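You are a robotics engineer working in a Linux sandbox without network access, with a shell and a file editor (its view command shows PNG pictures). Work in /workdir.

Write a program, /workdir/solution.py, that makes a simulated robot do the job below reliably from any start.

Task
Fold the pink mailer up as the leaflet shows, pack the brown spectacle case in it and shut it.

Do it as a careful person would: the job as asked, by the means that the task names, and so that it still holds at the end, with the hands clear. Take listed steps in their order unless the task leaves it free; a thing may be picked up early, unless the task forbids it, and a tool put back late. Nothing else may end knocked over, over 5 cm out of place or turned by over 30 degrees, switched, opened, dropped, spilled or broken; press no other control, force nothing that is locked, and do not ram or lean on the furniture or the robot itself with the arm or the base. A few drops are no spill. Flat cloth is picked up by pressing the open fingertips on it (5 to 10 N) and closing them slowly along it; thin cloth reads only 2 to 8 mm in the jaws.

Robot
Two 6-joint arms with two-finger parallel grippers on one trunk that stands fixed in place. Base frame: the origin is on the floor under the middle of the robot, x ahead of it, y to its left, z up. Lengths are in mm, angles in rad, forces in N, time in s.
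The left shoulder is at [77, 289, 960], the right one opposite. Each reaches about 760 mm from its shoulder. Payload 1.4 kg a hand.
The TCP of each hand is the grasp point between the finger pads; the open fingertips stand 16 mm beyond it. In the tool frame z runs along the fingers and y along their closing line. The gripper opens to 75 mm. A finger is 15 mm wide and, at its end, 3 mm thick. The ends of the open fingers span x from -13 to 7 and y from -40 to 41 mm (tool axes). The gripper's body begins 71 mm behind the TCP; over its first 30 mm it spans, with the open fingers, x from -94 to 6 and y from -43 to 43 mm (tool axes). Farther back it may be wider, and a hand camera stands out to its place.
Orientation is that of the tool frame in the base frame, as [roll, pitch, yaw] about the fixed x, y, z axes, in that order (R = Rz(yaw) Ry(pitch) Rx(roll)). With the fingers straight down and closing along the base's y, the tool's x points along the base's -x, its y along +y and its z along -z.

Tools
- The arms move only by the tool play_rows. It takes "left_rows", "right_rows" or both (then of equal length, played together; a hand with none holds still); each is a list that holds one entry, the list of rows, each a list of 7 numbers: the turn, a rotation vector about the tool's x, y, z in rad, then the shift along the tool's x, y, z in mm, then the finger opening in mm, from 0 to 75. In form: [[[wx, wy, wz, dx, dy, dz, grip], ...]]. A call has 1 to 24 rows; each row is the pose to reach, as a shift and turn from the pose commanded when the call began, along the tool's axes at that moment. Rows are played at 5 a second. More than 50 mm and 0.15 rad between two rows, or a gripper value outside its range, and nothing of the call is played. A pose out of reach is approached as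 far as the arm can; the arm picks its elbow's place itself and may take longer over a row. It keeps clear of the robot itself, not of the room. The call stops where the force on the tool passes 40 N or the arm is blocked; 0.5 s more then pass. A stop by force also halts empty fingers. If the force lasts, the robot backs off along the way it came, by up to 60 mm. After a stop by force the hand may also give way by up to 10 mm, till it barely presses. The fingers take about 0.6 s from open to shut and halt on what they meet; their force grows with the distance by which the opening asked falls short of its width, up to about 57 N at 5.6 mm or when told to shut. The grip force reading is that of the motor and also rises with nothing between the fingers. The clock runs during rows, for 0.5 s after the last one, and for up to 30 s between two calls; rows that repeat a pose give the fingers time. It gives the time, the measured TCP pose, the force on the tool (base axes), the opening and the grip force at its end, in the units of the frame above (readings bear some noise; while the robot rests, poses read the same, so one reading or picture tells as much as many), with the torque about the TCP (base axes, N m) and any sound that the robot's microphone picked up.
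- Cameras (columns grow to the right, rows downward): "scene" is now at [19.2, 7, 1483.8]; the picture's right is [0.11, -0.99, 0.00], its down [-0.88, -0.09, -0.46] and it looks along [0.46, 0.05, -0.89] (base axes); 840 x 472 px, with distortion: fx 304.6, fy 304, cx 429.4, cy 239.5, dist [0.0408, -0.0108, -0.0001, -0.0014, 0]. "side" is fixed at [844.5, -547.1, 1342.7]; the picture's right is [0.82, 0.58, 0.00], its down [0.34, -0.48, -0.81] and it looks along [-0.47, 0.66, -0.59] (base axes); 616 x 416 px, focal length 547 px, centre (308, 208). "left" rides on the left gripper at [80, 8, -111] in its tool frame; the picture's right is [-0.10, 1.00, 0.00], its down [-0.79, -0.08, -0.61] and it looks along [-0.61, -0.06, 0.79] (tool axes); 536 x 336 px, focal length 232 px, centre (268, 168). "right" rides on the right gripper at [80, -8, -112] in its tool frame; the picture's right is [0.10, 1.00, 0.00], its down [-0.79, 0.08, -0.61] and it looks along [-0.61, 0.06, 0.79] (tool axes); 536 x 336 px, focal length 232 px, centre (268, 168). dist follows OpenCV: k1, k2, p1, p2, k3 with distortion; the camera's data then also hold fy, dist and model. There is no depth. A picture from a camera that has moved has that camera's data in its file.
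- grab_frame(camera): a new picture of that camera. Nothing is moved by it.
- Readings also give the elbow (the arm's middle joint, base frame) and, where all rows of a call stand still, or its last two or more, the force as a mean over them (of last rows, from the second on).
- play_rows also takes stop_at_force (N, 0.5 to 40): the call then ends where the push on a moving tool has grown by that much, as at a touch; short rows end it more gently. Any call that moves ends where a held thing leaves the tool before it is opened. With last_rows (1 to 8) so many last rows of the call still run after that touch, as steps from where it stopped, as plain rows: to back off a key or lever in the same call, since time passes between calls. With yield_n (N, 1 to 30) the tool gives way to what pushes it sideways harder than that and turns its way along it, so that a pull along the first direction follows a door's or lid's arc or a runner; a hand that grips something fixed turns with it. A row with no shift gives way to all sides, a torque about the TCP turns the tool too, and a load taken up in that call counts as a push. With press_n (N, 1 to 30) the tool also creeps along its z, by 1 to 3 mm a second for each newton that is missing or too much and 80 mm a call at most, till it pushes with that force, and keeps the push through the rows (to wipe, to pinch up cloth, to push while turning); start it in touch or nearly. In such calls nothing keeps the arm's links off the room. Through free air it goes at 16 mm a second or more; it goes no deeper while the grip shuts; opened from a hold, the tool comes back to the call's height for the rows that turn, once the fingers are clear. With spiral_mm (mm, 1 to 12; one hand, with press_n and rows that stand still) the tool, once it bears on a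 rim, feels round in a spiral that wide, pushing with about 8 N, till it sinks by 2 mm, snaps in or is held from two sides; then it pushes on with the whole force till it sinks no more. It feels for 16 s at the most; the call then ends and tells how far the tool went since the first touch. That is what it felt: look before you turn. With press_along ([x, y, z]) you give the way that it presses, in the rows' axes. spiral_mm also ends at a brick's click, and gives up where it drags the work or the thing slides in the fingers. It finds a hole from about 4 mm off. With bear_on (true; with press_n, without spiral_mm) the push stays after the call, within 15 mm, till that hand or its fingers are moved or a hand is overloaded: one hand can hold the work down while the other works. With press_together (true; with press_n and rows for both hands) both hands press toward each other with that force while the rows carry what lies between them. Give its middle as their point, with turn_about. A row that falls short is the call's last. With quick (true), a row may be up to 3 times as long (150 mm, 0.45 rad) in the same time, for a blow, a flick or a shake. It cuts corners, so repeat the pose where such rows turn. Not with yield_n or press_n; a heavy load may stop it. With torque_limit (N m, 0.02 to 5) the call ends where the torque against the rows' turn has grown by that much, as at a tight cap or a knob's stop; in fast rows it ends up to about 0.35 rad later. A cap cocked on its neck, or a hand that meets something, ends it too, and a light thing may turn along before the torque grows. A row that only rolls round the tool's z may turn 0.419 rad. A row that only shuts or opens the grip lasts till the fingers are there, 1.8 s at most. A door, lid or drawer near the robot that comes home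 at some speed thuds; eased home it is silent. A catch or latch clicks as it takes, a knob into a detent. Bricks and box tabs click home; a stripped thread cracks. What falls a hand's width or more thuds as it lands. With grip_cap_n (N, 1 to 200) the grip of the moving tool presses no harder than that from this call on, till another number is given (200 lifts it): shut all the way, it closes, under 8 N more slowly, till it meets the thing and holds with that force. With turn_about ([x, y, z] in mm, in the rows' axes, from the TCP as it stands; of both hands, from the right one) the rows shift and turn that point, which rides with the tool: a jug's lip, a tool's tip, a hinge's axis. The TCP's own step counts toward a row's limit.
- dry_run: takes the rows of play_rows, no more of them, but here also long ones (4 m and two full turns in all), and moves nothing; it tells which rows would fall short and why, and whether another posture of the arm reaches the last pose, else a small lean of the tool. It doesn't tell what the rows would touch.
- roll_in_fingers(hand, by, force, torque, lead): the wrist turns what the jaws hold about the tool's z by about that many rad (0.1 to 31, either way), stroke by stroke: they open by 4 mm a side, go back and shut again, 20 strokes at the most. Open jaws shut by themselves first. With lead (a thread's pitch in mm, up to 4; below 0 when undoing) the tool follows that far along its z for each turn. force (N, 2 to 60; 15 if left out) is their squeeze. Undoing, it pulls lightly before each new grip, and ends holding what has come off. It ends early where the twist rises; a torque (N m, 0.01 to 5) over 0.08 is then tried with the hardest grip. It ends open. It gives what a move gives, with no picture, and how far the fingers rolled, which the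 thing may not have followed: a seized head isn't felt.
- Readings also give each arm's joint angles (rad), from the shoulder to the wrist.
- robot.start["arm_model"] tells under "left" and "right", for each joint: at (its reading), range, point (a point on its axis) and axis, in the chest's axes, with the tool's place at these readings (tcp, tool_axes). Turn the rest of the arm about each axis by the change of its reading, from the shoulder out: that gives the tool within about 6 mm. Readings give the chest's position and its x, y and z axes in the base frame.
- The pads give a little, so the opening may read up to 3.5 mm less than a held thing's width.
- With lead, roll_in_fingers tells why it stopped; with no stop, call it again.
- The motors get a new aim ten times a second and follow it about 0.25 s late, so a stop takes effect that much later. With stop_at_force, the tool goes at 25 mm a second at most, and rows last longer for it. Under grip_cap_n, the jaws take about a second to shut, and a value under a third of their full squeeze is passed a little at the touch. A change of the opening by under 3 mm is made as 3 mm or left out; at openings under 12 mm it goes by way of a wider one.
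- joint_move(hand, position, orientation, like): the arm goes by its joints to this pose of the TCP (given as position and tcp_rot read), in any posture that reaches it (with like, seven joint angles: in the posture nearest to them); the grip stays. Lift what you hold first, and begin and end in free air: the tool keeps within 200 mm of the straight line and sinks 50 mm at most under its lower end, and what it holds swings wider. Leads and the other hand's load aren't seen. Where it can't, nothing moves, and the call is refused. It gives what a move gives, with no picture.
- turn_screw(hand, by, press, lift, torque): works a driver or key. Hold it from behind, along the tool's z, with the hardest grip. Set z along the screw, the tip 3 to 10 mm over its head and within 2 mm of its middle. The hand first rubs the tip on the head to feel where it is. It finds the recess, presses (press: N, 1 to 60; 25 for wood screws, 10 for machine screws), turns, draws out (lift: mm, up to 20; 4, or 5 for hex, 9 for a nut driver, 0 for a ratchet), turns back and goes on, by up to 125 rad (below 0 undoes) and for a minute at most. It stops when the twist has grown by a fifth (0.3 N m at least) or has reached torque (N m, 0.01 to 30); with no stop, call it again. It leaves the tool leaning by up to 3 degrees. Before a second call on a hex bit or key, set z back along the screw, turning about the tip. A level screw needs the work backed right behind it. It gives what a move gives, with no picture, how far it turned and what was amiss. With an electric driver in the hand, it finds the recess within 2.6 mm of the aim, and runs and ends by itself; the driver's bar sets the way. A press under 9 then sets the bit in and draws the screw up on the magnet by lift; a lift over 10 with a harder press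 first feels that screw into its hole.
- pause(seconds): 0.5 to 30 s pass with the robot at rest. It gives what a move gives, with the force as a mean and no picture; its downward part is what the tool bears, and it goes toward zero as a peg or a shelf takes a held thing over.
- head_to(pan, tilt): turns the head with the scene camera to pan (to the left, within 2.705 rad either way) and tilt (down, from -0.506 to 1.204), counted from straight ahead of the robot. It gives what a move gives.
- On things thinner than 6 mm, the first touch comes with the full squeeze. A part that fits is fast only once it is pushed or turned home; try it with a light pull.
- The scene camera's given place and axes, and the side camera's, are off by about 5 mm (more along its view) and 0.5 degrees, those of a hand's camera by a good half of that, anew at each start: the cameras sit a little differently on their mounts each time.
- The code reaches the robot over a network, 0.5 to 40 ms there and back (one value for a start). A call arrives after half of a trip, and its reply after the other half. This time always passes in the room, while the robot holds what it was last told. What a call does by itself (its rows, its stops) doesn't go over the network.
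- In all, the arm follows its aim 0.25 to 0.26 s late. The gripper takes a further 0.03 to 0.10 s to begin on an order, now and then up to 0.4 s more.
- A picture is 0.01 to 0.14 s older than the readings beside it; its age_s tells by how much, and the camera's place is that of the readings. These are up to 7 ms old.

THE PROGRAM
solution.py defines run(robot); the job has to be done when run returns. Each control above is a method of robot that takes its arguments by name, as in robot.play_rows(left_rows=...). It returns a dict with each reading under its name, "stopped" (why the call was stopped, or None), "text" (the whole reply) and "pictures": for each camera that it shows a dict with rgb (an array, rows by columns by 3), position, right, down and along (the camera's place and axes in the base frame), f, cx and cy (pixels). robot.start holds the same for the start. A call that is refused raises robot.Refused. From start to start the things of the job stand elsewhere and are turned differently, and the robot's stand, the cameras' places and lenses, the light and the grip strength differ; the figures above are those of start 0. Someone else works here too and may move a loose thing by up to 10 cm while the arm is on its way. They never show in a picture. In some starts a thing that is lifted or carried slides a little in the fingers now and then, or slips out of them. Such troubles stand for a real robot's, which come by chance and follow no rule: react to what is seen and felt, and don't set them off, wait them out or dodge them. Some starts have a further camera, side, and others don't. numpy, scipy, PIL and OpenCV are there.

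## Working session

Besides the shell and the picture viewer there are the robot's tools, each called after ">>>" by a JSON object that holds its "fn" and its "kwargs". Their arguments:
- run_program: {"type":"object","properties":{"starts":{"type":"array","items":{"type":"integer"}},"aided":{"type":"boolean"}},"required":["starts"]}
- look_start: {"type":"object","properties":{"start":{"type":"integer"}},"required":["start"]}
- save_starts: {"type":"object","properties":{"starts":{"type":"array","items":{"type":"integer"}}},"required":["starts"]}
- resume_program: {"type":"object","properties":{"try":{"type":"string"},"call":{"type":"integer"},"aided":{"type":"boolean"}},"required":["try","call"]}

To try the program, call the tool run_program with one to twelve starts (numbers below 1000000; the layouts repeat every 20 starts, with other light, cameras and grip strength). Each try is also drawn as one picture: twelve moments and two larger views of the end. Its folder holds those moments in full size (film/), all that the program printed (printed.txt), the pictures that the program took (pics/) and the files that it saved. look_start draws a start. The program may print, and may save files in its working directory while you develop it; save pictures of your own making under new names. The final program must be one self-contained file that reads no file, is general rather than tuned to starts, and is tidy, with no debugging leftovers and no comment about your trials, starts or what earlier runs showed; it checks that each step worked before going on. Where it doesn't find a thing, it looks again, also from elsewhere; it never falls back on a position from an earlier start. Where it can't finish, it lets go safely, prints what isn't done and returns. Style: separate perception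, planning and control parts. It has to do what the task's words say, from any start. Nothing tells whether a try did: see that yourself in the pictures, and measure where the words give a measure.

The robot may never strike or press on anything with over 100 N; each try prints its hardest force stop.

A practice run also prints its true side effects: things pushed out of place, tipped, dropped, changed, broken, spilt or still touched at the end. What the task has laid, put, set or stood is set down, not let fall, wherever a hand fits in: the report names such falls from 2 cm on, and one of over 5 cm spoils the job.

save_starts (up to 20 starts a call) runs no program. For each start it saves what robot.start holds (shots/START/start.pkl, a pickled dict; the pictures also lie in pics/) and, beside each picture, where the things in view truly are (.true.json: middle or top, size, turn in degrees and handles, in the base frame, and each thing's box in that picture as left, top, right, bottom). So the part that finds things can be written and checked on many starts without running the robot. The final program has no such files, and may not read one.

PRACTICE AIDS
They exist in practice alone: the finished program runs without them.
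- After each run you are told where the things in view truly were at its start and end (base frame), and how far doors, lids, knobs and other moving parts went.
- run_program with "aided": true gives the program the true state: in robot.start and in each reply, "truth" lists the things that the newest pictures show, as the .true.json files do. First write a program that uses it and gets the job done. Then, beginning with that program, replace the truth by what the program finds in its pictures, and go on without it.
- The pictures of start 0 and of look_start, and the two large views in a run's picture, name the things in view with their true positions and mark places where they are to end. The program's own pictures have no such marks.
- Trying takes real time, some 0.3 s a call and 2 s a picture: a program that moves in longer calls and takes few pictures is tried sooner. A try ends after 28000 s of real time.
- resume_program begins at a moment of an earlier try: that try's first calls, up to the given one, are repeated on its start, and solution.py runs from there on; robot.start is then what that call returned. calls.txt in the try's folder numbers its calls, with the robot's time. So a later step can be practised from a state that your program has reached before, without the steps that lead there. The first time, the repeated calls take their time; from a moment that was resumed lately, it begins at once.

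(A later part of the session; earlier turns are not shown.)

```bash
cd /workdir; ./last | cut -c1-200 | sed 's/LI=17 LFE=[0-9]* //'
```

```text
/workdir/runs/066_start0
crimp0  r t717 tip [100. -13.  53.] err [0. 4. 1.] rot 1 f [1. 2. 4.] w8/57N box [ 0.  1. -2.] RI=121 RFE=90 LBE=67 RT=59 RO=90 front=87 RBE=90 back=82
crimp4  r t718 tip [100. -13.  56.] err [0. 4. 4.] rot 1 f [ 2. -1.  8.] w9/57N box [ 0.  0. -3.] RI=117 RFE=90 LBE=67 RT=62 RO=90 front=87 RBE=90 back=82
crimp8  r t719 tip [100. -14.  55.] err [1. 3. 3.] rot 1 f [ 1. -0.  9.] w10/57N box [ 0.  0. -3.] RI=112 RFE=90 LBE=67 RT=68 RO=90 front=87 RBE=90 back=82
crimp12 r t720 tip [100. -15.  55.] err [1. 3. 3.] rot 1 f [ 1.  0. 11.] w12/57N box [ 0.  0. -3.] RI=108 RFE=90 LBE=67 RT=73 RO=90 front=87 RBE=90 back=82
crimp16 r t721 tip [100. -15.  55.] err [1. 2. 3.] rot 1 f [ 2.  1. 14.] w14/57N box [ 0.  0. -3.] RI=102 RFE=90 LBE=67 RT=78 RO=90 front=87 RBE=90 back=83
  !! t722 ['heard: click, click']
crimp20 r t722 tip [100. -15.  55.] err [0. 3. 3.] rot 1 f [ 3. -1. 15.] w16/57N box [ 0.  0. -3.] RI=100 RFE=90 LBE=67 RT=80 RO=90 front=87 RBE=90 back=83
STATE clk clock 721.7
calls 462
cap57   r t724 tip [ 99. -14.  57.] err [-0.  3.  5.] rot 1 f [ 3. -1. 15.] w18/58N box [ 0.  0. -3.] RI=97 RFE=90 LBE=67 RT=83 RO=91 front=87 RBE=90 back=84
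cap38   r t726 tip [ 98. -13.  57.] err [-1.  4.  5.] rot 1 f [ 2. -2. 10.] w19/37N box [ 0.  0. -3.] RI=97 RFE=90 LBE=67 RT=83 RO=90 front=87 RBE=90 back=84
cap22   r t728 tip [ 97. -13.  57.] err [-2.  4.  5.] rot 1 f [ 1. -1.  5.] w19/24N box [ 0.  0. -3.] RI=97 RFE=90 LBE=67 RT=83 RO=90 front=87 RBE=90 back=84
cap10   r t730 tip [ 97. -13.  57.] err [-2.  5.  5.] rot 2 f [ 0. -0.  5.] w19/13N box [ 0. -1. -3.] RI=97 RFE=90 LBE=67 RT=83 RO=90 front=87 RBE=90 back=84
open    r t732 tip [ 98. -15.  56.] err [-2.  2.  4.] rot 1 f [0. 0. 0.] w33/0N box [ 0. -1. -3.] RI=97 RFE=90 LBE=67 RT=82 RO=90 front=88 RBE=90 back=87
  !! t734 ['right hand out of reach, approached as far as the arm can: row 7 (row 7: the arm would meet the other arm; short by 10.0 mm and 0.0 rad)']
TROUBLE a hand fell short of its place
```

```bash
cd /workdir/src; wc -l *.py; cat p1_maths.py p2_model.py
```

```text
   78 chk.py
  101 dbg.py
    4 dbg_run.py
   54 dry.py
    2 lib.py
   86 p1_maths.py
  126 p2_model.py
   91 p3_arm.py
  305 p4_vision.py
  196 p5_control.py
  370 p6_plan.py
  120 p7_job.py
  227 p8_steps.py
   18 x_a.py
   25 x_b.py
   24 x_cal.py
 1827 total
"""Fold a roll-end mailer, pack a spectacle case in it and shut it, with two arms.

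Lengths are in mm, forces in N; angles are in degrees, but for the joints (rad).
The mailer's frame has its origin on the table under the middle of the base,
x toward the mailer's right, y toward its lid and z up.
"""
import re
from itertools import product

import cv2
import numpy as np
from scipy.ndimage import binary_fill_holes, distance_transform_edt, map_coordinates
from scipy.optimize import least_squares
from scipy.spatial.transform import Rotation

# ------------------------------------------------------------------ maths

X, Y, Z = np.eye(3)


def unit(v):
    v = np.asarray(v, float)
    return v / np.linalg.norm(v)


def cos(degrees):
    return np.cos(np.radians(degrees))


def sin(degrees):
    return np.sin(np.radians(degrees))


def rotation(vector):
    """The matrix of a rotation vector in rad."""
    return cv2.Rodrigues(np.asarray(vector, float))[0]


def turn(axis, degrees):
    return rotation(np.asarray(axis) * np.radians(degrees))


def rotation_vector(matrix):
    return Rotation.from_matrix(matrix).as_rotvec()


def pose(matrix, position):
    result = np.eye(4)
    result[:3, :3], result[:3, 3] = matrix, position
    return result


def inverse(frame):
    return pose(frame[:3, :3].T, -frame[:3, :3].T @ frame[:3, 3])


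def apply(frame, points):
    return np.asarray(points, float) @ frame[:3, :3].T + frame[:3, 3]


def nudge(change):
    """The pose for a turn (three values in degrees) and a shift (three values)."""
    return pose(rotation(np.radians(change[:3])), change[3:6])


def difference(a, b):
    """The nudge that leads from pose a to pose b."""
    step = inverse(a) @ b
    return np.r_[np.degrees(rotation_vector(step[:3, :3])), step[:3, 3]]


def between(a, b, share):
    return a @ nudge(difference(a, b) * share)


def bearing(vector):
    return np.degrees(np.arctan2(vector[1], vector[0]))


def heading(frame):
    return bearing(frame[:3, 0])


def wrap(degrees):
    return (degrees + 180) % 360 - 180


# ------------------------------------------------------------------ the mailer

TABLE_Z = 740.0
BOARD = 2.8


def on_table(x, y, yaw):
    return pose(turn(Z, yaw), [x, y, TABLE_Z])


def blank_panels():
    """name: (parent, a point on the crease, way out from the crease, outline), all flat."""
    def mirrored(half):
        return half + [(-x, y) for x, y in half[::-1]]

    notch = [(10 * sin(a), -108 + 10 * cos(a)) for a in (15, 40, 65, 90)]
    tuck = [(84, 217.5), (84, 242), (82, 251), (77, 257.5), (70, 261.5), (62, 262.5)]
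    ear = [(95, 58.5), (146, 59), (149, 62), (149, 90), (137, 98), (124, 104), (95, 106.5)]
    wing = [(87.5, 110.5), (100, 115), (111, 124), (124, 142), (130.5, 159), (130.5, 196),
            (87.5, 211)]
    panels = {
        "base": (None, 0 * X, 0 * X, mirrored([(98, -56.5), (98, 56.5)])),
        "front": ("base", -56.5 * Y, -Y, mirrored(notch + [(95, -108), (95, -56.5)])),
        "back": ("base", 56.5 * Y, Y, mirrored([(95, 56.5), (95, 107.5)])),
        "lid": ("back", 107.5 * Y, Y, mirrored([(87.5, 107.5), (87.5, 217.5)])),
        "tuck": ("lid", 217.5 * Y, Y, mirrored(tuck)),
    }
    for side, s in (("left", -1), ("right", 1)):
        def add(name, parent, x, outline, t=1):
            outline = [(s * a, t * b) for a, b in outline][::s * t]
            panels[f"{side} {name}"] = (parent, s * x * X, s * X, outline)

        add("outer", "base", 98, [(98, -56.5), (149.5, -56.5), (149.5, 56.5), (98, 56.5)])
        add("top", f"{side} outer", 149.5, [(149.5, -55), (156.5, -54), (156.5, 54), (149.5, 55)])
        add("inner", f"{side} top", 156.5,
            [(156.5, -54), (206.5, -51.5), (206.5, 51.5), (156.5, 54)])
        add("front ear", "front", 95, ear, -1)
        add("back ear", "back", 95, ear)
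        add("wing", "lid", 87.5, wing)
    return panels


PANELS = blank_panels()
NAMES = list(PANELS)
CASE = np.array([150, 52, 32.0])
BLANK_REACH = 280


def panel_poses(angles):
    """Takes each panel's flat coordinates (z from mid-board) into the mailer's frame."""
    poses = {"base": pose(np.eye(3), Z * BOARD / 2)}
    for name, (parent, crease, out, _) in PANELS.items():
        if parent:
            fold = turn((out[1], -out[0], 0), angles.get(name, 0))
            poses[name] = poses[parent] @ pose(fold, crease - fold @ crease)
    return np.array(list(poses.values()))


def crease_lines(poses):
    """A point on each panel's crease and the axis that it folds about, in the poses' frame."""
    points = np.array([apply(p, panel[1]) for p, panel in zip(poses, PANELS.values())])
    axes = np.array([p[:3, :3] @ np.cross(panel[2], Z) for p, panel in zip(poses, PANELS.values())])
    return points, axes


def carries(name, other):
    """Whether folding the first panel moves the other one."""
    return other is not None and (other == name or carries(name, PANELS[other][0]))


CARRIES = np.array([[carries(name, other) for other in NAMES] for name in NAMES])


def crease_moment(name, angle, rest):
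    """About what it takes (N mm) to hold a crease at an angle; it keeps a set past 9 degrees."""
    stiffness = 1.2 if "ear" in name else 2.5 if " " in name else 5.5
    return stiffness * (angle - max(rest, 0.545 * (angle - 9)))


def blank_map():
    """The flat blank at 2 px a mm, each panel drawn with its index, -1 around it."""
    labels = np.full((4 * BLANK_REACH,) * 2, -1, np.int32)
    for index, panel in enumerate(PANELS.values()):
        corners = np.round((np.array(panel[3]) + BLANK_REACH) * 2).astype(np.int32)
        cv2.fillPoly(labels, [corners], index)
    return labels


def blank_edges():
    """Points along every panel's outline: panel index, place and outward normal."""
    indices, points, normals = [], [], []
    for index, panel in enumerate(PANELS.values()):
        corners = np.c_[panel[3], np.zeros(len(panel[3]))]
        for a, b in zip(corners, np.roll(corners, -1, 0)):
            count = max(1, int(np.linalg.norm(b - a) / 4))
            for share in (np.arange(count) + 0.5) / count:
                indices.append(index)
                points.append(a + (b - a) * share)
                normals.append(unit(np.cross(b - a, Z)))
    return np.array(indices), np.array(points), np.array(normals)


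BLANK_MAP = blank_map()
EDGE_PANEL, EDGE_POINT, EDGE_NORMAL = blank_edges()


def panel_at(points):
    """The panel index at flat coordinates, -1 off the blank."""
    cells = np.clip(np.round((points[..., :2] + BLANK_REACH) * 2), 0, len(BLANK_MAP) - 1)
    cells = cells.astype(int)
    return BLANK_MAP[cells[..., 1], cells[..., 0]]


def first_hit(poses, eye, points):
    """For sight lines from the eye through the points: the first panel met, or -1."""
    nearest, hit = np.full(len(points), np.inf), np.full(len(points), -1)
    for index, frame in enumerate(poses):
        local = inverse(frame)
        start = apply(local, eye)
        way = apply(local, points) - start
        depth = (np.sign(start[2]) * BOARD / 2 - start[2]) / np.where(way[:, 2] == 0, 1e-9, way[:, 2])
        met = (depth > 0) & (depth < nearest) & (panel_at(start + way * depth[:, None]) == index)
        nearest[met], hit[met] = depth[met], index
    return hit
```

```bash
cd /workdir/src; cat p5_control.py p7_job.py
```

```text
# ------------------------------------------------------------------ control


class Trouble(Exception):
    """A step of the job can't be done."""


NO_LOAD = np.zeros((2, 3))


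class Way:
    """One stage of a hand's path: its pose, its opening, and the force that a point of it exerts.

    drive is the direction in which it has to push harder if that point lags behind.
    """

    def __init__(self, tool, opening=None, point=TIP, force=0, drive=0, torque=0):
        self.tool, self.opening, self.point = tool, opening, point
        self.force, self.drive, self.torque = np.zeros((3, 3)) + np.broadcast_arrays(force, drive, torque, X)[:3]

    def place(self):
        return apply(self.tool, self.point)

    def shifted(self, shift):
        return Way(pose(np.eye(3), shift) @ self.tool, self.opening, self.point)

    def raised(self, height):
        return self.shifted(Z * height)

    def backed(self, length):
        return self.shifted(-self.tool[:3, 2] * length)

    def pushing(self, more, drive=0):
        return Way(self.tool, self.opening, self.point, self.force + more, self.drive + drive, self.torque)


def rows_between(a, b):
    change = difference(a, b)
    return 1 + int(max(np.linalg.norm(change[3:]) / 45, np.linalg.norm(change[:3]) / 8))


def in_step(paths):
    """Both hands' lists as one list of pairs, the shorter one drawn out."""
    length = max(map(len, paths.values()))
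    return [{side: path[max((k + 1) * len(path) // length - 1, 0)] for side, path in paths.items()}
            for k in range(length)]


class Hands:
    """Moves both soft arms, making up for their sag, their friction and the loads wanted."""
    FRICTION = np.radians([0.36, 0.72, 0.5, 0.36, 0.48, 0.36])
    SAG = np.radians([0, 0.05, -0.12, 0.03, -0.03, 0])

    def __init__(self, robot):
        self.robot, self.reading = robot, robot.start
        self.arms = {side: Arm(robot.start, side) for side in SIDES}
        self.commanded = {side: read_pose(robot.start, side) for side in SIDES}
        self.sense = {side: np.zeros(6) for side in SIDES}
        self.aim = {side: self.joints(side) for side in SIDES}
        self.goal = dict(self.aim)
        self.load = dict.fromkeys(SIDES, NO_LOAD)
        self.opening = dict.fromkeys(SIDES, OPEN)
        self.astray, self.unsure = set(), set()

    def joints(self, side):
        return self.arms[side].read_joints(self.reading) - BACKLASH * self.sense[side]

    def tool(self, side):
        return self.arms[side].true_pose(self.joints(side))

    def width(self, side):
        return self.reading[f"{side}_grip_width"]

    def trace(self, side, frame, ways, step):
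        """The joint angles, load and opening at even steps along straight stages."""
        arm, joints = self.arms[side], self.goal[side]
        last, stages = (arm.true_pose(joints), self.load[side], self.opening[side]), []
        for way in ways:
            tool, force = frame @ way.tool, frame[:3, :3] @ way.force
            load = np.array([force, np.cross(tool[:3, :3] @ way.point, force) + frame[:3, :3] @ way.torque])
            opening = last[2] if way.opening is None else way.opening
            change = difference(last[0], tool)
            count = 1 + int(max(np.linalg.norm(change[3:]) / step, np.linalg.norm(change[:3]) / 7,
                                np.linalg.norm(force - last[1][0]) / 4, abs(opening - last[2]) / 25))
            for share in np.arange(1, count + 1) / count:
                joints, miss = arm.solve(last[0] @ nudge(change * share), joints)
                if miss > 3:
                    raise Trouble(f"the {side} hand can't reach its place")
                stages.append((joints, last[1] + (load - last[1]) * share,
                               last[2] + (opening - last[2]) * share))
            last = (tool, load, opening)
        return stages

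    def follow(self, frame, paths, step=12, grip=None, **options):
        """Each hand named passes through its ways, which are given in the frame."""
        for side in self.astray & set(paths):
            self.set_anew(side)
        paths = {side: self.trace(side, frame, ways, step) for side, ways in paths.items()}
        if grip is not None:
            paths = {side: [(joints, load, grip) for joints, load, _ in stages]
                     for side, stages in paths.items()}
        self.play(paths, **options)

    def drive(self, frame, paths, step=6, most=14):
        """Follows the ways one by one, pushing harder or less hard by how far each hand lags."""
        extra = dict.fromkeys(paths, 0.0)
        for ways in zip(*paths.values()):
            ways = dict(zip(paths, ways))
            self.follow(frame, {side: [way.pushing(way.drive * extra[side])]
                                for side, way in ways.items()}, step)
            for side, way in ways.items():
                lag = (way.place() - apply(inverse(frame) @ self.tool(side), way.point)) @ way.drive
                extra[side] = np.clip(extra[side] + 0.22 * lag, -way.force @ way.drive, most)
                self.on_step(side, frame, way, extra[side])

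    def on_step(self, *a): pass

    def grip(self, side, opening, cap=200, rows=3):
        self.play({side: [(self.goal[side], self.load[side], opening)] * rows}, grip_cap_n=cap)

    def swing(self, **goals):
        """Each hand named goes by its joints to a (joint angles, opening), in free air."""
        paths = {}
        for side, (joints, opening) in goals.items():
            if side in self.astray | self.unsure:
                self.set_anew(side)
            count = 1 + int(np.abs((joints - self.goal[side]) * [2, 2, 2, 1, 1, 1]).max() / 0.12)
            paths[side] = [(self.goal[side] + (joints - self.goal[side]) * (k + 1) / count,
                            NO_LOAD, opening) for k in range(count)]
        self.play(paths)

    def set_anew(self, side):
        """After a move that fell short, gives the arm a known aim again: just above itself."""
        arm = self.arms[side]
        tool = pose(np.eye(3), Z * 10) @ read_pose(self.reading, side)
        self.reading = self.robot.joint_move(
            hand=side, position=tool[:3, 3].tolist(), like=self.reading[f"{side}_joint angles"],
            orientation=Rotation.from_matrix(tool[:3, :3]).as_euler("xyz").tolist())
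        self.commanded[side], self.sense[side], self.load[side] = tool, np.zeros(6), NO_LOAD
        self.aim[side] = self.goal[side] = arm.solve(tool, self.joints(side), true=False)[0]
        self.astray.discard(side)
        self.unsure.discard(side)

    def aims(self, side, stages):
        """What to ask of the joints so that they come to the stages' angles and loads."""
        arm, result = self.arms[side], []
        for joints, load, opening in stages:
            change = joints - self.goal[side]
            self.sense[side] = np.where(np.abs(change) > 0.001, np.sign(change), self.sense[side])
            lead = arm.jacobian(joints)[1].T @ load.ravel() / 1000 / STIFFNESS
            aim = np.clip(joints + lead + self.FRICTION * self.sense[side] + self.SAG, *arm.limits)
            count = rows_between(arm.chain(self.aim[side])[0], arm.chain(aim)[0])
            result += [(arm.chain(self.aim[side] + (aim - self.aim[side]) * (k + 1) / count)[0],
                        opening) for k in range(count)]
            self.aim[side], self.goal[side] = aim, joints
            self.load[side], self.opening[side] = load, opening
        return result

    def row(self, side, tool, opening):
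        step = difference(self.commanded[side], tool)
        return [*np.radians(step[:3]).tolist(), *step[3:].tolist(), float(opening)]

    def play(self, paths, **options):
        """Plays the stages, going on when a flap leaves the jaws and giving up at any other stop."""
        queue = in_step({side: self.aims(side, stages) for side, stages in paths.items()})
        while queue:
            batch = [step for step in queue[:24] if step.keys() == queue[0].keys()]
            rows = {f"{side}_rows": [[self.row(side, *step[side]) for step in batch]] for side in batch[0]}
            self.reading = self.robot.play_rows(**rows, **options)
            self.on_reply()
            stop = self.reading["stopped"]
            if stop and "left the tool" in stop:
                row = re.search(r"row (\d+)", stop)
                queue = queue[int(row[1]) - 1 if row else 0:]
                queue = self.taking_up(queue[0]) + queue[1:]
            elif stop or "out of reach" in self.reading["text"]:
                self.astray.update(SIDES)
                raise Trouble(stop or "a hand fell short of its place")
            else:
                self.commanded.update({side: tool for side, (tool, _) in batch[-1].items()})
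                queue = queue[len(batch):]

    def taking_up(self, step):
        """The steps by which both hands regain their aims, which a stop has set to their readings."""
        paths = {}
        for side in SIDES:
            now, held = read_pose(self.reading, side), self.arms[side].chain(self.aim[side])[0]
            tool, opening = step.get(side, (held, self.opening[side]))
            count = rows_between(now, tool)
            paths[side] = [(between(now, tool, (k + 1) / count), opening) for k in range(count)]
            self.commanded[side] = now
        self.unsure.update(SIDES)
        return in_step(paths)

    def on_reply(self): pass


# ------------------------------------------------------------------ hands and eyes together

ROOM = np.eye(4)
OTHER = {"left": "right", "right": "left"}
LOOKOUTS = {"left": 205, "right": -30}


class Bench:
    """The hands and cameras, with what is known about the mailer."""

    def __init__(self, robot):
        self.robot, self.hands = robot, Hands(robot)
        self.arms = self.hands.arms
        self.frame, self.angles, self.table = None, {}, None
        self.watching, self.entries = set(), {}
        self.scene = camera_pose(robot.start["pictures"]["scene"])
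        self.table_colour = dict.fromkeys(["scene", *SIDES])

    def rest(self, *sides):
        self.watching -= set(sides)
        self.hands.swing(**{side: (rest_joints(self.arms[side]), OPEN) for side in sides})

    def withdraw(self, *sides):
        """The hands go to where their cameras overlook the mailer."""
        target, yaw = apply(self.frame, [0, 20, 20]), heading(self.frame)
        self.hands.swing(**{side: (lookout_joints(self.arms[side], target, yaw + LOOKOUTS[side]), OPEN)
                            for side in sides})
        self.watching |= set(sides)

    def view(self, camera):
        """A new picture, with the hands masked out."""
        self.shot = self.robot.grab_frame(camera=camera)
        place = (self.scene if camera == "scene"
                 else self.arms[camera].true_camera(self.hands.joints(camera)))
        view = View(self.shot["pictures"][camera], place, self.table_colour[camera])
        self.table_colour[camera] = view.table_colour
        for side in SIDES:
            width = self.hands.width(side)
            for part in (finger_corners(1, width), finger_corners(-1, width), PALM, CAMERA_BODY):
                if side != camera or part is not CAMERA_BODY:
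                    view.hide(apply(self.hands.tool(side), part))
        return view

    def survey(self):
        """Finds the flat blank and learns the errors of the arms and cameras from views of it."""
        self.rest(*SIDES)
        scene = self.view("scene")
        frame = Fit([scene], find_blank(scene)[0], {}, [0.01, 0.01, 4, 10, 10, 0.01]).frame
        sightings = {side: [] for side in SIDES}
        for side, arm in self.arms.items():
            for joints in survey_joints(arm, frame):
                self.hands.swing(**{side: (joints, OPEN)})
                view = self.view(side)
                guess, _ = find_blank(view, heading(frame) + np.arange(-12, 13, 3))
                fit = Fit([view], guess, {}, [4, 4, 4, 15, 15, 15], reaches=(24, 16, 8, 4, 2.5))
                if fit.share > 0.75:
                    sightings[side].append(Sighting(self.hands.joints(side), view, fit))
            self.rest(side)
        self.frame, miss = calibrate(self.arms, sightings, frame)
        print('calibrated', [len(s) for s in sightings.values()], round(miss, 2))
        scene.slack = np.array([0.5, 0.5, 0.5, 6, 6, 8])
        self.scene = scene.camera = Fit([scene], self.frame, {}, np.full(6, 0.01)).cameras[0]
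        self.table = find_table(scene, self.frame)

    def look(self, shift=12):
        """Takes the hands off and finds the mailer and its angles anew."""
        self.withdraw(*SIDES)
        views = [self.view(camera) for camera in ("left", "right", "scene")]
        for view in views:
            view.slack = np.array([0.2, 0.2, 0.2, 1.5, 1.5, 1.5])
        self.views = views
        self.estimate(views, shift)

    def estimate(self, views, shift):
        fit = Fit(views, self.frame, self.angles, [0.01, 0.01, shift / 3, shift, shift, 0.01])
        self.frame = fit.frame
        return fit

    def approach(self, frame=None, **ways):
        """Each hand named goes by its joints to a way in free air."""
        if self.watching - set(ways):
            self.rest(*self.watching - set(ways))
        self.watching, goals = set(), {}
        for side, way in ways.items():
            arm = self.arms[side]
            joints, miss = arm.solve((self.frame if frame is None else frame) @ way.tool, arm.home)
            if miss > 3:
                raise Trouble(f"the {side} hand can't reach its place")
            goals[side] = (joints, way.opening)
        self.hands.swing(**goals)

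    def move(self, side, ways, **options):
        self.hands.follow(self.frame, {side: ways}, **options)

    def move_both(self, **paths):
        self.hands.follow(self.frame, paths)

    def drive(self, most=14, **paths):
        self.hands.drive(self.frame, paths, most=most)

    def hold(self, side, ways):
        self.approach(**{side: ways[0]})
        self.move(side, ways[1:])
        self.entries[side] = ways[:-1]

    def here(self, side, point=TIP):
        """The way that a hand has truly come to."""
        return Way(inverse(self.frame) @ self.hands.tool(side), self.hands.opening[side], point)

    def leave(self, side):
        """The hand stops pushing, lifts a little and goes out by the way that it came."""
        way = self.here(side)
        self.move(side, [way, way.raised(8), self.entries[side][0]])

    def rise(self, height, *sides):
        """The hands stop pushing and go straight up from where they are."""
        here = {side: Way(self.hands.tool(side)) for side in sides}
        self.hands.follow(ROOM, {side: [way, way.raised(height)] for side, way in here.items()})
```

```bash
cd /workdir/src; cat p6_plan.py
```

```text
# ------------------------------------------------------------------ planning


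def stance(camera, lean_x=0.0, lean_y=0.0):
    """A hand pointing down, its camera toward that bearing, its wrist leant toward x and y."""
    return rotation(np.radians([-lean_y, lean_x, 0])) @ turn(Z, camera) @ np.diag([1.0, -1, -1])


def at(matrix, place, point=TIP, opening=0.0, **push):
    """The way that brings a point of the hand to a place."""
    return Way(pose(matrix, np.asarray(place, float) - matrix @ point), opening, point, **push)


def pad(matrix, toward, opening=OPEN):
    """The inner edge of the fingertip that lies in that direction."""
    return TIP + Y * np.sign(matrix[:, 1] @ toward) * opening / 2


HAND_HULL = np.vstack([finger_corners(1, OPEN), finger_corners(-1, OPEN), PALM, CAMERA_BODY])
INWARD = unit([1, 1, 0])


def is_clear(arm, joints, floor, depth):
    """Whether hand and wrist are above a height, off the robot's body and not too far in."""
    tool, axles, _ = arm.chain(joints)
    points = np.vstack([apply(tool, HAND_HULL), axles[3:] - [40, 0, 40]])
    return (points[:, 2].min() > floor and (points @ INWARD).max() < depth
            and not ((points[:, 0] < 215) & (points[:, 2] < 875)).any()
            and np.linalg.norm(points[:, :2], axis=1).min() > 190
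            and (joints > arm.limits[0] + 0.05).all() and (joints < arm.limits[1] - 0.05).all())


def rest_joints(arm):
    s = SIDES[arm.side]
    return arm.solve(pose(stance(180 - 20 * s), [270, 370 * s, 980]), arm.home)[0]


def survey_joints(arm, frame, count=8):
    """Postures as unlike as may be, one after another, from which the hand sees the blank."""
    random, depth = np.random.default_rng(0), frame[:3, 3] @ INWARD + 200
    start, options = rest_joints(arm), []
    for _ in range(600):
        target = apply(frame, [random.uniform(-60, 60), random.uniform(-30, 70), 0])
        home = bearing(arm.points[1] - target)
        toward, lean = home + random.uniform(-120, 120), random.uniform(0, 45)
        matrix = stance(home + random.uniform(-100, 100), lean * cos(toward), lean * sin(toward))
        camera = pose(matrix, [0, 0, 0]) @ arm.mount
        place = target - camera[:3, 2] * random.uniform(250, 340) - camera[:3, 3]
        if camera[2, 2] < -0.6:
            joints, miss = arm.solve(pose(matrix, place), start)
            if miss < 1 and 0.5 < joints[2] < 2.7 and is_clear(arm, joints, TABLE_Z + 80, depth):
                options.append(joints)
        if len(options) == 60:
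            break
    chosen = [np.median(options, 0)]
    while len(chosen) <= count:
        chosen.append(max(options, key=lambda a: min(np.linalg.norm(a - b) for b in chosen)))
    route, left = [start], chosen[1:]
    while left:
        route.append(left.pop(np.argmin([np.linalg.norm(a - route[-1]) for a in left])))
    return route[1:]


def lookout_joints(arm, target, toward, distance=420):
    """The posture in which the hand's camera looks at the target from that bearing."""
    matrix = stance(toward)
    camera = pose(matrix, [0, 0, 0]) @ arm.mount
    for rise in np.arange(0, 41, 10):
        tilt = turn(np.cross(Z, matrix[:, 0]), rise)
        place = target - tilt @ (camera[:3, 2] * distance + camera[:3, 3])
        joints, miss = arm.solve(pose(tilt @ matrix, place), arm.home)
        if miss < 1 and joints[2] > 0.4:
            break
    return joints


def work_frame(table):
    """Where on the table the mailer is folded: between the arms, its lid away from them."""
    footing = [(98, -56, 0), (0, -108, 0), (200, 0, 0)]
    for y in range(-20, 200, 5):
        frame = on_table(425, y, -70)
        if least_margin(table, apply(frame, footing)) > 20:
            return frame
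    raise Trouble("there is no room on the table to fold the mailer")


def can_reach(arm, tools):
    joints = arm.home
    for tool in tools:
        joints, miss = arm.solve(tool, joints)
        if miss > 1 or joints[2] < 0.3:
            return False
    return True


def case_grasp(arm, case):
    """The most upright grasp across the case that the arm reaches, in the case's frame, or None."""
    end, flank = np.sign(apply(inverse(case), arm.points[1])[:2])
    options = product((0, 10, 20, 30), (0, 5, 10), (0, 10, 20))
    for lean, tilt, along in sorted(options, key=lambda o: np.sum(np.divide(o, [25, 7, 15]) ** 2)):
        matrix = turn(X, -flank * tilt) @ stance(90 - 90 * end, end * lean)
        way = at(matrix, [end * along, 0, 5 + 40 * sin(tilt)], opening=OPEN)
        if can_reach(arm, [case @ way.raised(60).tool, case @ way.tool]):
            return way
    return None


def pressing(arm, place, **push):
    """A shut hand on a place near the table, leaning toward its shoulder as far as it must."""
    home = arm.points[1] - place
    lean, toward = np.clip((np.linalg.norm(home[:2]) - 430) / 3.8, 0, 50), bearing(home)
    return at(stance(toward, lean * cos(toward), lean * sin(toward)), place, **push)


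def drag_tracks(arms, table, frame, goal):
    """For each hand, the track of a spot on the blank by which it's slid toward the goal."""
    spots = np.array(list(product(range(-190, 191, 20), range(-90, 251, 20), [BOARD])))
    rim = 18 * np.array([(cos(a), sin(a), 0) for a in range(0, 360, 45)])
    spots = spots[(panel_at(spots[:, None] + rim) >= 0).all(1)]
    for share in (1, 0.6, 0.3):
        tracks = np.stack([apply(between(frame, goal, part), spots)
                           for part in np.linspace(0, share, 9)], 1)
        usable = np.array([t[:, 0].min() > 315 and least_margin(table, t) > 25 for t in tracks])
        reach = [np.linalg.norm(tracks - arm.points[1], axis=2).max(1) for arm in arms.values()]
        strain = [np.where(usable & (r < 635), np.maximum(r, 520), np.inf) for r in reach]
        apart = tracks[:, None] - tracks[None]
        span = np.linalg.norm(apart[:, :, 0], axis=-1)
        cost = np.where((span > 200) & (apart[..., 1].min(-1) > 150),
                        strain[0][:, None] + strain[1] - span / 3, np.inf)
        if np.isfinite(cost.min()):
            return dict(zip(arms, tracks[list(np.unravel_index(cost.argmin(), cost.shape))]))
    raise Trouble("the blank is out of the hands' reach")


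def drag_ways(arm, track, press):
    """The ways of a hand that comes down on a spot, and of one that slides it along a track."""
    down, length = -Z * press, np.linalg.norm(track[-1] - track[0])
    drive = (track[-1] - track[0]) / max(length, 10)
    return ([pressing(arm, track[0] + Z * 50), pressing(arm, track[0] + Z * 4),
             pressing(arm, track[0], force=down)],
            [pressing(arm, place, force=down + 0.5 * press * drive, drive=drive)
             for place in [*track, track[-1]]])


def lift_landing(crease, out, width, camera, lean):
    """Open fingers astride a flap: one comes down just inside its crease, one beyond its edge.

    The wrist leans along the crease, toward the camera's side.
    """
    matrix = turn(np.cross(out, Z), -4.5) @ stance(camera, lean * cos(camera), lean * sin(camera))
    inset = min(20, OPEN - 3 - width)
    opening = min(width + inset + 5, OPEN)
    way = at(matrix, np.array([*crease, BOARD]) - out * inset, pad(matrix, -out, opening), opening)
    return [way.raised(80), way.raised(12), way.raised(4), way.pushing(-Z * 15)]


def lift_way(landed, out, tilt, press=21):
    """The hand pivots on the inner fingertip, so that the outer one takes the flap's edge up."""
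    return at(turn(np.cross(out, Z), tilt) @ landed.tool[:3, :3], landed.place(), landed.point,
              landed.opening, force=-Z * press)


def flap_lift_ways():
    """Jaws outside the left flap and over it, then with the blank tilted a lot and a little."""
    outside, under = (astride("left", out, 7, 30, 45, 2) for out in (220, 194))
    return [outside, under] + [at(turn(X, -tilt) @ under.tool[:3, :3], [-out, 0, height], under.point)
                               for tilt, out, height in ((6, 190, 110), (4, 197, 50))]


def front_pinch_ways():
    """Jaws that slide over the lifted front wall and shut on it, bending it up."""
    matrix = turn(X, 40) @ stance(0, 30)
    return [at(matrix, [28, y, z], pad(matrix, -Y, opening), opening) for y, z, opening in
            ((-91, 6, 62), (-90, 6, 45), (-89, 7, 30), (-80, 13, 15), (-68, 22, 0))]


def through(keys, step=16):
    """Rows of numbers filled in between, so that the first one changes by a step at most."""
    keys = np.array(keys, float)
    rows = [keys[0]]
    for a, b in zip(keys, keys[1:]):
        count = max(1, int(np.ceil(abs(b[0] - a[0]) / step)))
        rows += [a + (b - a) * (k + 1) / count for k in range(count)]
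    return rows


def folding(rests, folds, panel, spot, matrix, point=TIP, opening=0.0, stay=0.0):
    """The way that holds creases at the given angles by pushing on a spot of a panel's outside.

    stay is a further force toward the crease, which keeps the finger on and the mailer down.
    """
    poses = panel_poses({**rests, **folds})
    frame, (creases, axes) = poses[NAMES.index(panel)], crease_lines(poses)
    place = apply(frame, [*spot, -BOARD / 2])
    levers = [np.cross(axes[j], place - creases[j]) for j in map(NAMES.index, folds)]
    moments = [crease_moment(name, angle, rests.get(name, 0)) for name, angle in folds.items()]
    force = np.linalg.lstsq(levers, moments, rcond=None)[0] - frame[:3, :3] @ PANELS[panel][2] * stay
    return at(matrix, place, point, opening, force=force, drive=frame[:3, 2])


def rolling(rests, folds, panel, edge, matrix, opening, stay=0.0, depth=13, back=False):
    """A finger that takes a panel along by its edge and rolls over that onto its face.

    It reaches past the edge by the depth, and pushes with the pad of the outer finger
    or else with the back of the inner one.
    """
    out, frame = PANELS[panel][2], panel_poses({**rests, **folds})[NAMES.index(panel)]
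    facing = Y * np.sign(matrix[:, 1] @ -out)
    tip = TIP + facing * (opening / 2 + 2.5 if back else -opening / 2)
    shank = tip + depth * (0.27 * back * facing - Z)
    if matrix @ (tip - shank) @ frame[:3, 2] > 0:
        return folding(rests, folds, panel, edge - out[:2] * depth, matrix, tip, opening, stay)
    askew = 1 - (matrix @ facing @ frame[:3, 2]) ** 2
    return folding(rests, folds, panel, edge, matrix, shank, opening, stay + 2.5 * askew ** 0.5)


def holding(place, force, *lean):
    """A shut hand that comes down on the base to keep it from sliding."""
    way = at(stance(*lean), [*place, BOARD])
    above = way.backed(90)
    return [above.shifted(-Y * max(above.place()[1] + 30, 0)), way.raised(14), way.raised(4),
            way.pushing(-Z * force)]


def blend(angle, marks, *stances):
    """The stance that lies among those given as the angle does among their marks."""
    return stance(*(np.interp(angle, marks, values) for values in zip(*stances)))


def scoop_ways(rests, angles):
    """Open jaws reach over the lid's left rim, and the lower one takes it up."""
    def way(angle):
        matrix = blend(angle, [15, 88], (270, -62, -10), (235, -69, -20))
        return folding(rests, {"back": angle}, "back", (-82, 128), matrix, pad(matrix, -Z), OPEN)

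    return [way(angle) for angle in angles]


def braced(hold, ways):
    """The ways of a holding hand that takes up the sideways push of the other one."""
    return [hold.pushing(-0.7 * way.force * [1, 1, 0]) for way in ways]


def back_wall_ways(rests, angles):
    def way(angle):
        matrix = blend(angle, [45, 100, 135, 160], (278, -55, -6), (268, -52, 14), (268, -46, 14), (268, -24, 8))
        spot = [np.interp(angle, [70, 120], ends) for ends in ([-77, -68], [126, 110])]
        return folding(rests, {"back": angle}, "back", spot, matrix,
                       stay=np.interp(angle, [100, 125, 135, 165], [0, 3.5, 4.8, 2.5]))

    return [way(angle) for angle in angles]


def front_wall_ways(rests, angles):
    def way(angle):
        matrix = blend(angle, [60, 110], (23, 39, -25), (23, 39, -45))
        return rolling(rests, {"front": angle}, "front", np.array([62, -108.0]), matrix, 20, 1)

    return [way(angle) for angle in angles]


def shut_fingers():
    """Points along the four outer edges of the shut fingers."""
    corners = np.hstack([finger_corners(side, 0).reshape(-1, 4, 3)[:, 1::2] for side in (1, -1)])
    return np.vstack([np.linspace(a, b, 6).reshape(-1, 3) for a, b in zip(corners[:3], corners[1:])])


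SHUT_FINGERS = shut_fingers()


def nudging(rests, folds, panel, spot, matrix):
    """Shut fingers, their tip at a spot, push on a panel's outside with whichever part leads."""
    index = NAMES.index(panel)
    axes = panel_poses({**rests, **folds})[index, :3, :3]
    flat = (SHUT_FINGERS - TIP) @ matrix.T @ axes + [*spot, 0]
    lead = np.where(panel_at(flat) == index, flat[:, 2], -np.inf).argmax()
    return folding(rests, folds, panel, flat[lead, :2], matrix, SHUT_FINGERS[lead])


def ear_way(rests, ear, angle, matrix):
    spot = [np.interp(angle, [70, 130], ends) for ends in ([138, 135], [69, 76])]
    return nudging(rests, {ear: angle}, ear, np.sign(PANELS[ear][3][0]) * spot, matrix)


EAR_STANCES = {"left back ear": ((248, -46, -5), (273, -39, -23), (276, -8, -38)),
               "left front ear": ((318, -30, -6), (268, -38, -13), (210, -40, -3)),
               "right back ear": ((224, 35, -23), (228, 42, -22), (236, 12, -40)),
               "right front ear": ((232, 31, -12), (275, 40, -14), (305, 47, -3))}
EAR_HOLDS = {"right": ((78, 0), 14, -5, 36, -4), "left": ((-65, -3), 14, 186, -20, 0)}


def ear_ways(rests, ear, angles):
    return [ear_way(rests, ear, angle, blend(angle, [20, 70, 158], *EAR_STANCES[ear])) for angle in angles]


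WALL_HOLDS = {"left": ((-42, -6), 17, 270, -10, -23), "right": ((40, -12), 17, 268, 10, -24)}


def astride(side, out, height, opening, lean, tilt=30):
    """Jaws astride a side flap, placed by the tip of the outer finger and leaning outward."""
    s = -SIDES[side]
    matrix = turn(Y, lean * s) @ stance(270, 0, -tilt)
    return at(matrix, [out * s, 0, height], pad(matrix, X * s, opening), opening)


def on_outer_wall(angle, radius):
    """How far out and how high a place on a side wall's outer face lies."""
    return (98 + radius * cos(angle) + BOARD / 2 * sin(angle),
            BOARD / 2 + radius * sin(angle) - BOARD / 2 * cos(angle))


def sheathe_ways(side):
    """Open jaws slide over the lifted side flap as far as its top crease, raising it a little."""
    s, ways = -SIDES[side], []
    for push, *row in ((0, 220, 7, 36, 42, 5), (1, 196, 7, 36, 42, 5), (3, 172, 6, 34, 42, 8),
                       (2, 162, 11, 30, 40, 14), (3, 153, 19, 27, 35, 21), (3, 144, 25, 24, 30, 27),
                       (3, 139, 27, 21, 27), (2, 139, 27, 13, 27), (2, 139, 27, 5, 27)):
        deeper, lift = turn(Y, row[3] * s) @ -Z, turn(Y, row[3] * s) @ X * -s
        ways.append(astride(side, *row).pushing(push * (deeper + 0.7 * lift), deeper))
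    return ways


def crease_ways(side):
    """The shut jaws keep the flap straight while they lay the outer wall down and take it up again."""
    ways = []
    for angle, lean, push in ((26, 14, -2), (17, 2, -3), (8, -9, -4), (3, -18, -6), (15, -14, 0),
                              (35, -12, 1), (52, -12, 2), (64, -12, 2), (50, -4, 0), (34, 8, 0)):
        way = astride(side, *np.add(on_outer_wall(angle, 50), [1, 1]), 3, lean)
        ways.append(way.pushing(turn(Y, angle * SIDES[side]) @ Z * push))
    return ways


def stand_ways(side, angles):
    """With the flap between the wide open jaws, the outer finger stands the outer wall up."""
    inward = [turn(Y, angle * SIDES[side]) @ Z for angle in angles]
    return [astride(side, *on_outer_wall(angle, 43), OPEN, 45, np.interp(angle, [30, 75], [18, 30]))
            .pushing(2 * way, way) for angle, way in zip(angles, inward)]


def roll_over_ways(side):
    """The outer finger backs the outer wall while the inner one takes the inner wall down."""
    return [astride(side, 100, height, opening, lean).pushing(-Z * press + X * SIDES[side], -Z)
            for height, opening, lean, press in ((47, 58, 46, 0), (46, 48, 34, 1), (43, 45, 18, 2), (37, 42, 7, 3),
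                                                 (30, 36, 2, 3), (24, 30, 0, 3), (21, 23, 0, 2))]


def pinning(rests, side, press=19):
    """The flat sides of both fingers come down on a side's two ears, which draws their walls upright."""
    s, ways = -SIDES[side], []
    matrix = stance(90 - 90 * s, 52 * s)
    for share in (0, 0.4, 0.8, 1.2):
        poses = panel_poses({**rests, **{wall: rests[wall] + (90 - rests[wall]) * share
                                         for wall in ("front", "back")}})
        front, back = (apply(poses[NAMES.index(f"{side} {wall} ear")], [132 * s, 100 * t, 0])
                       for wall, t in (("front", -1), ("back", 1)))
        ways.append(at(matrix, (front + back) / 2 - X * s * 4 * share, np.array([8, 0, 2.0]),
                       min(back[1] - front[1] - 11, OPEN),
                       force=-Z * press * (0.4 + 0.5 * share), drive=-Z))
    return [ways[0].shifted([40 * s, 0, 80]), ways[0].raised(20), ways[0].raised(3), *ways]


def crimp_way(side, lean, squeeze, press):
    """The jaws, shut on the roll, lean inward, so that the inner finger drags the inner wall down."""
    s, depth = -SIDES[side], 30
    opening = (8.4 + depth * sin(lean)) / cos(lean)
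    way = astride(side, 99.4, 52, opening, -lean)
    corner = way.point - Z * depth / cos(30)
    return at(way.tool[:3, :3], way.place() - Y * depth * sin(30) / cos(30), corner, force=-Z * press,
              torque=-Y * s * squeeze * (depth + 4) * min(lean / 6, 1))
```

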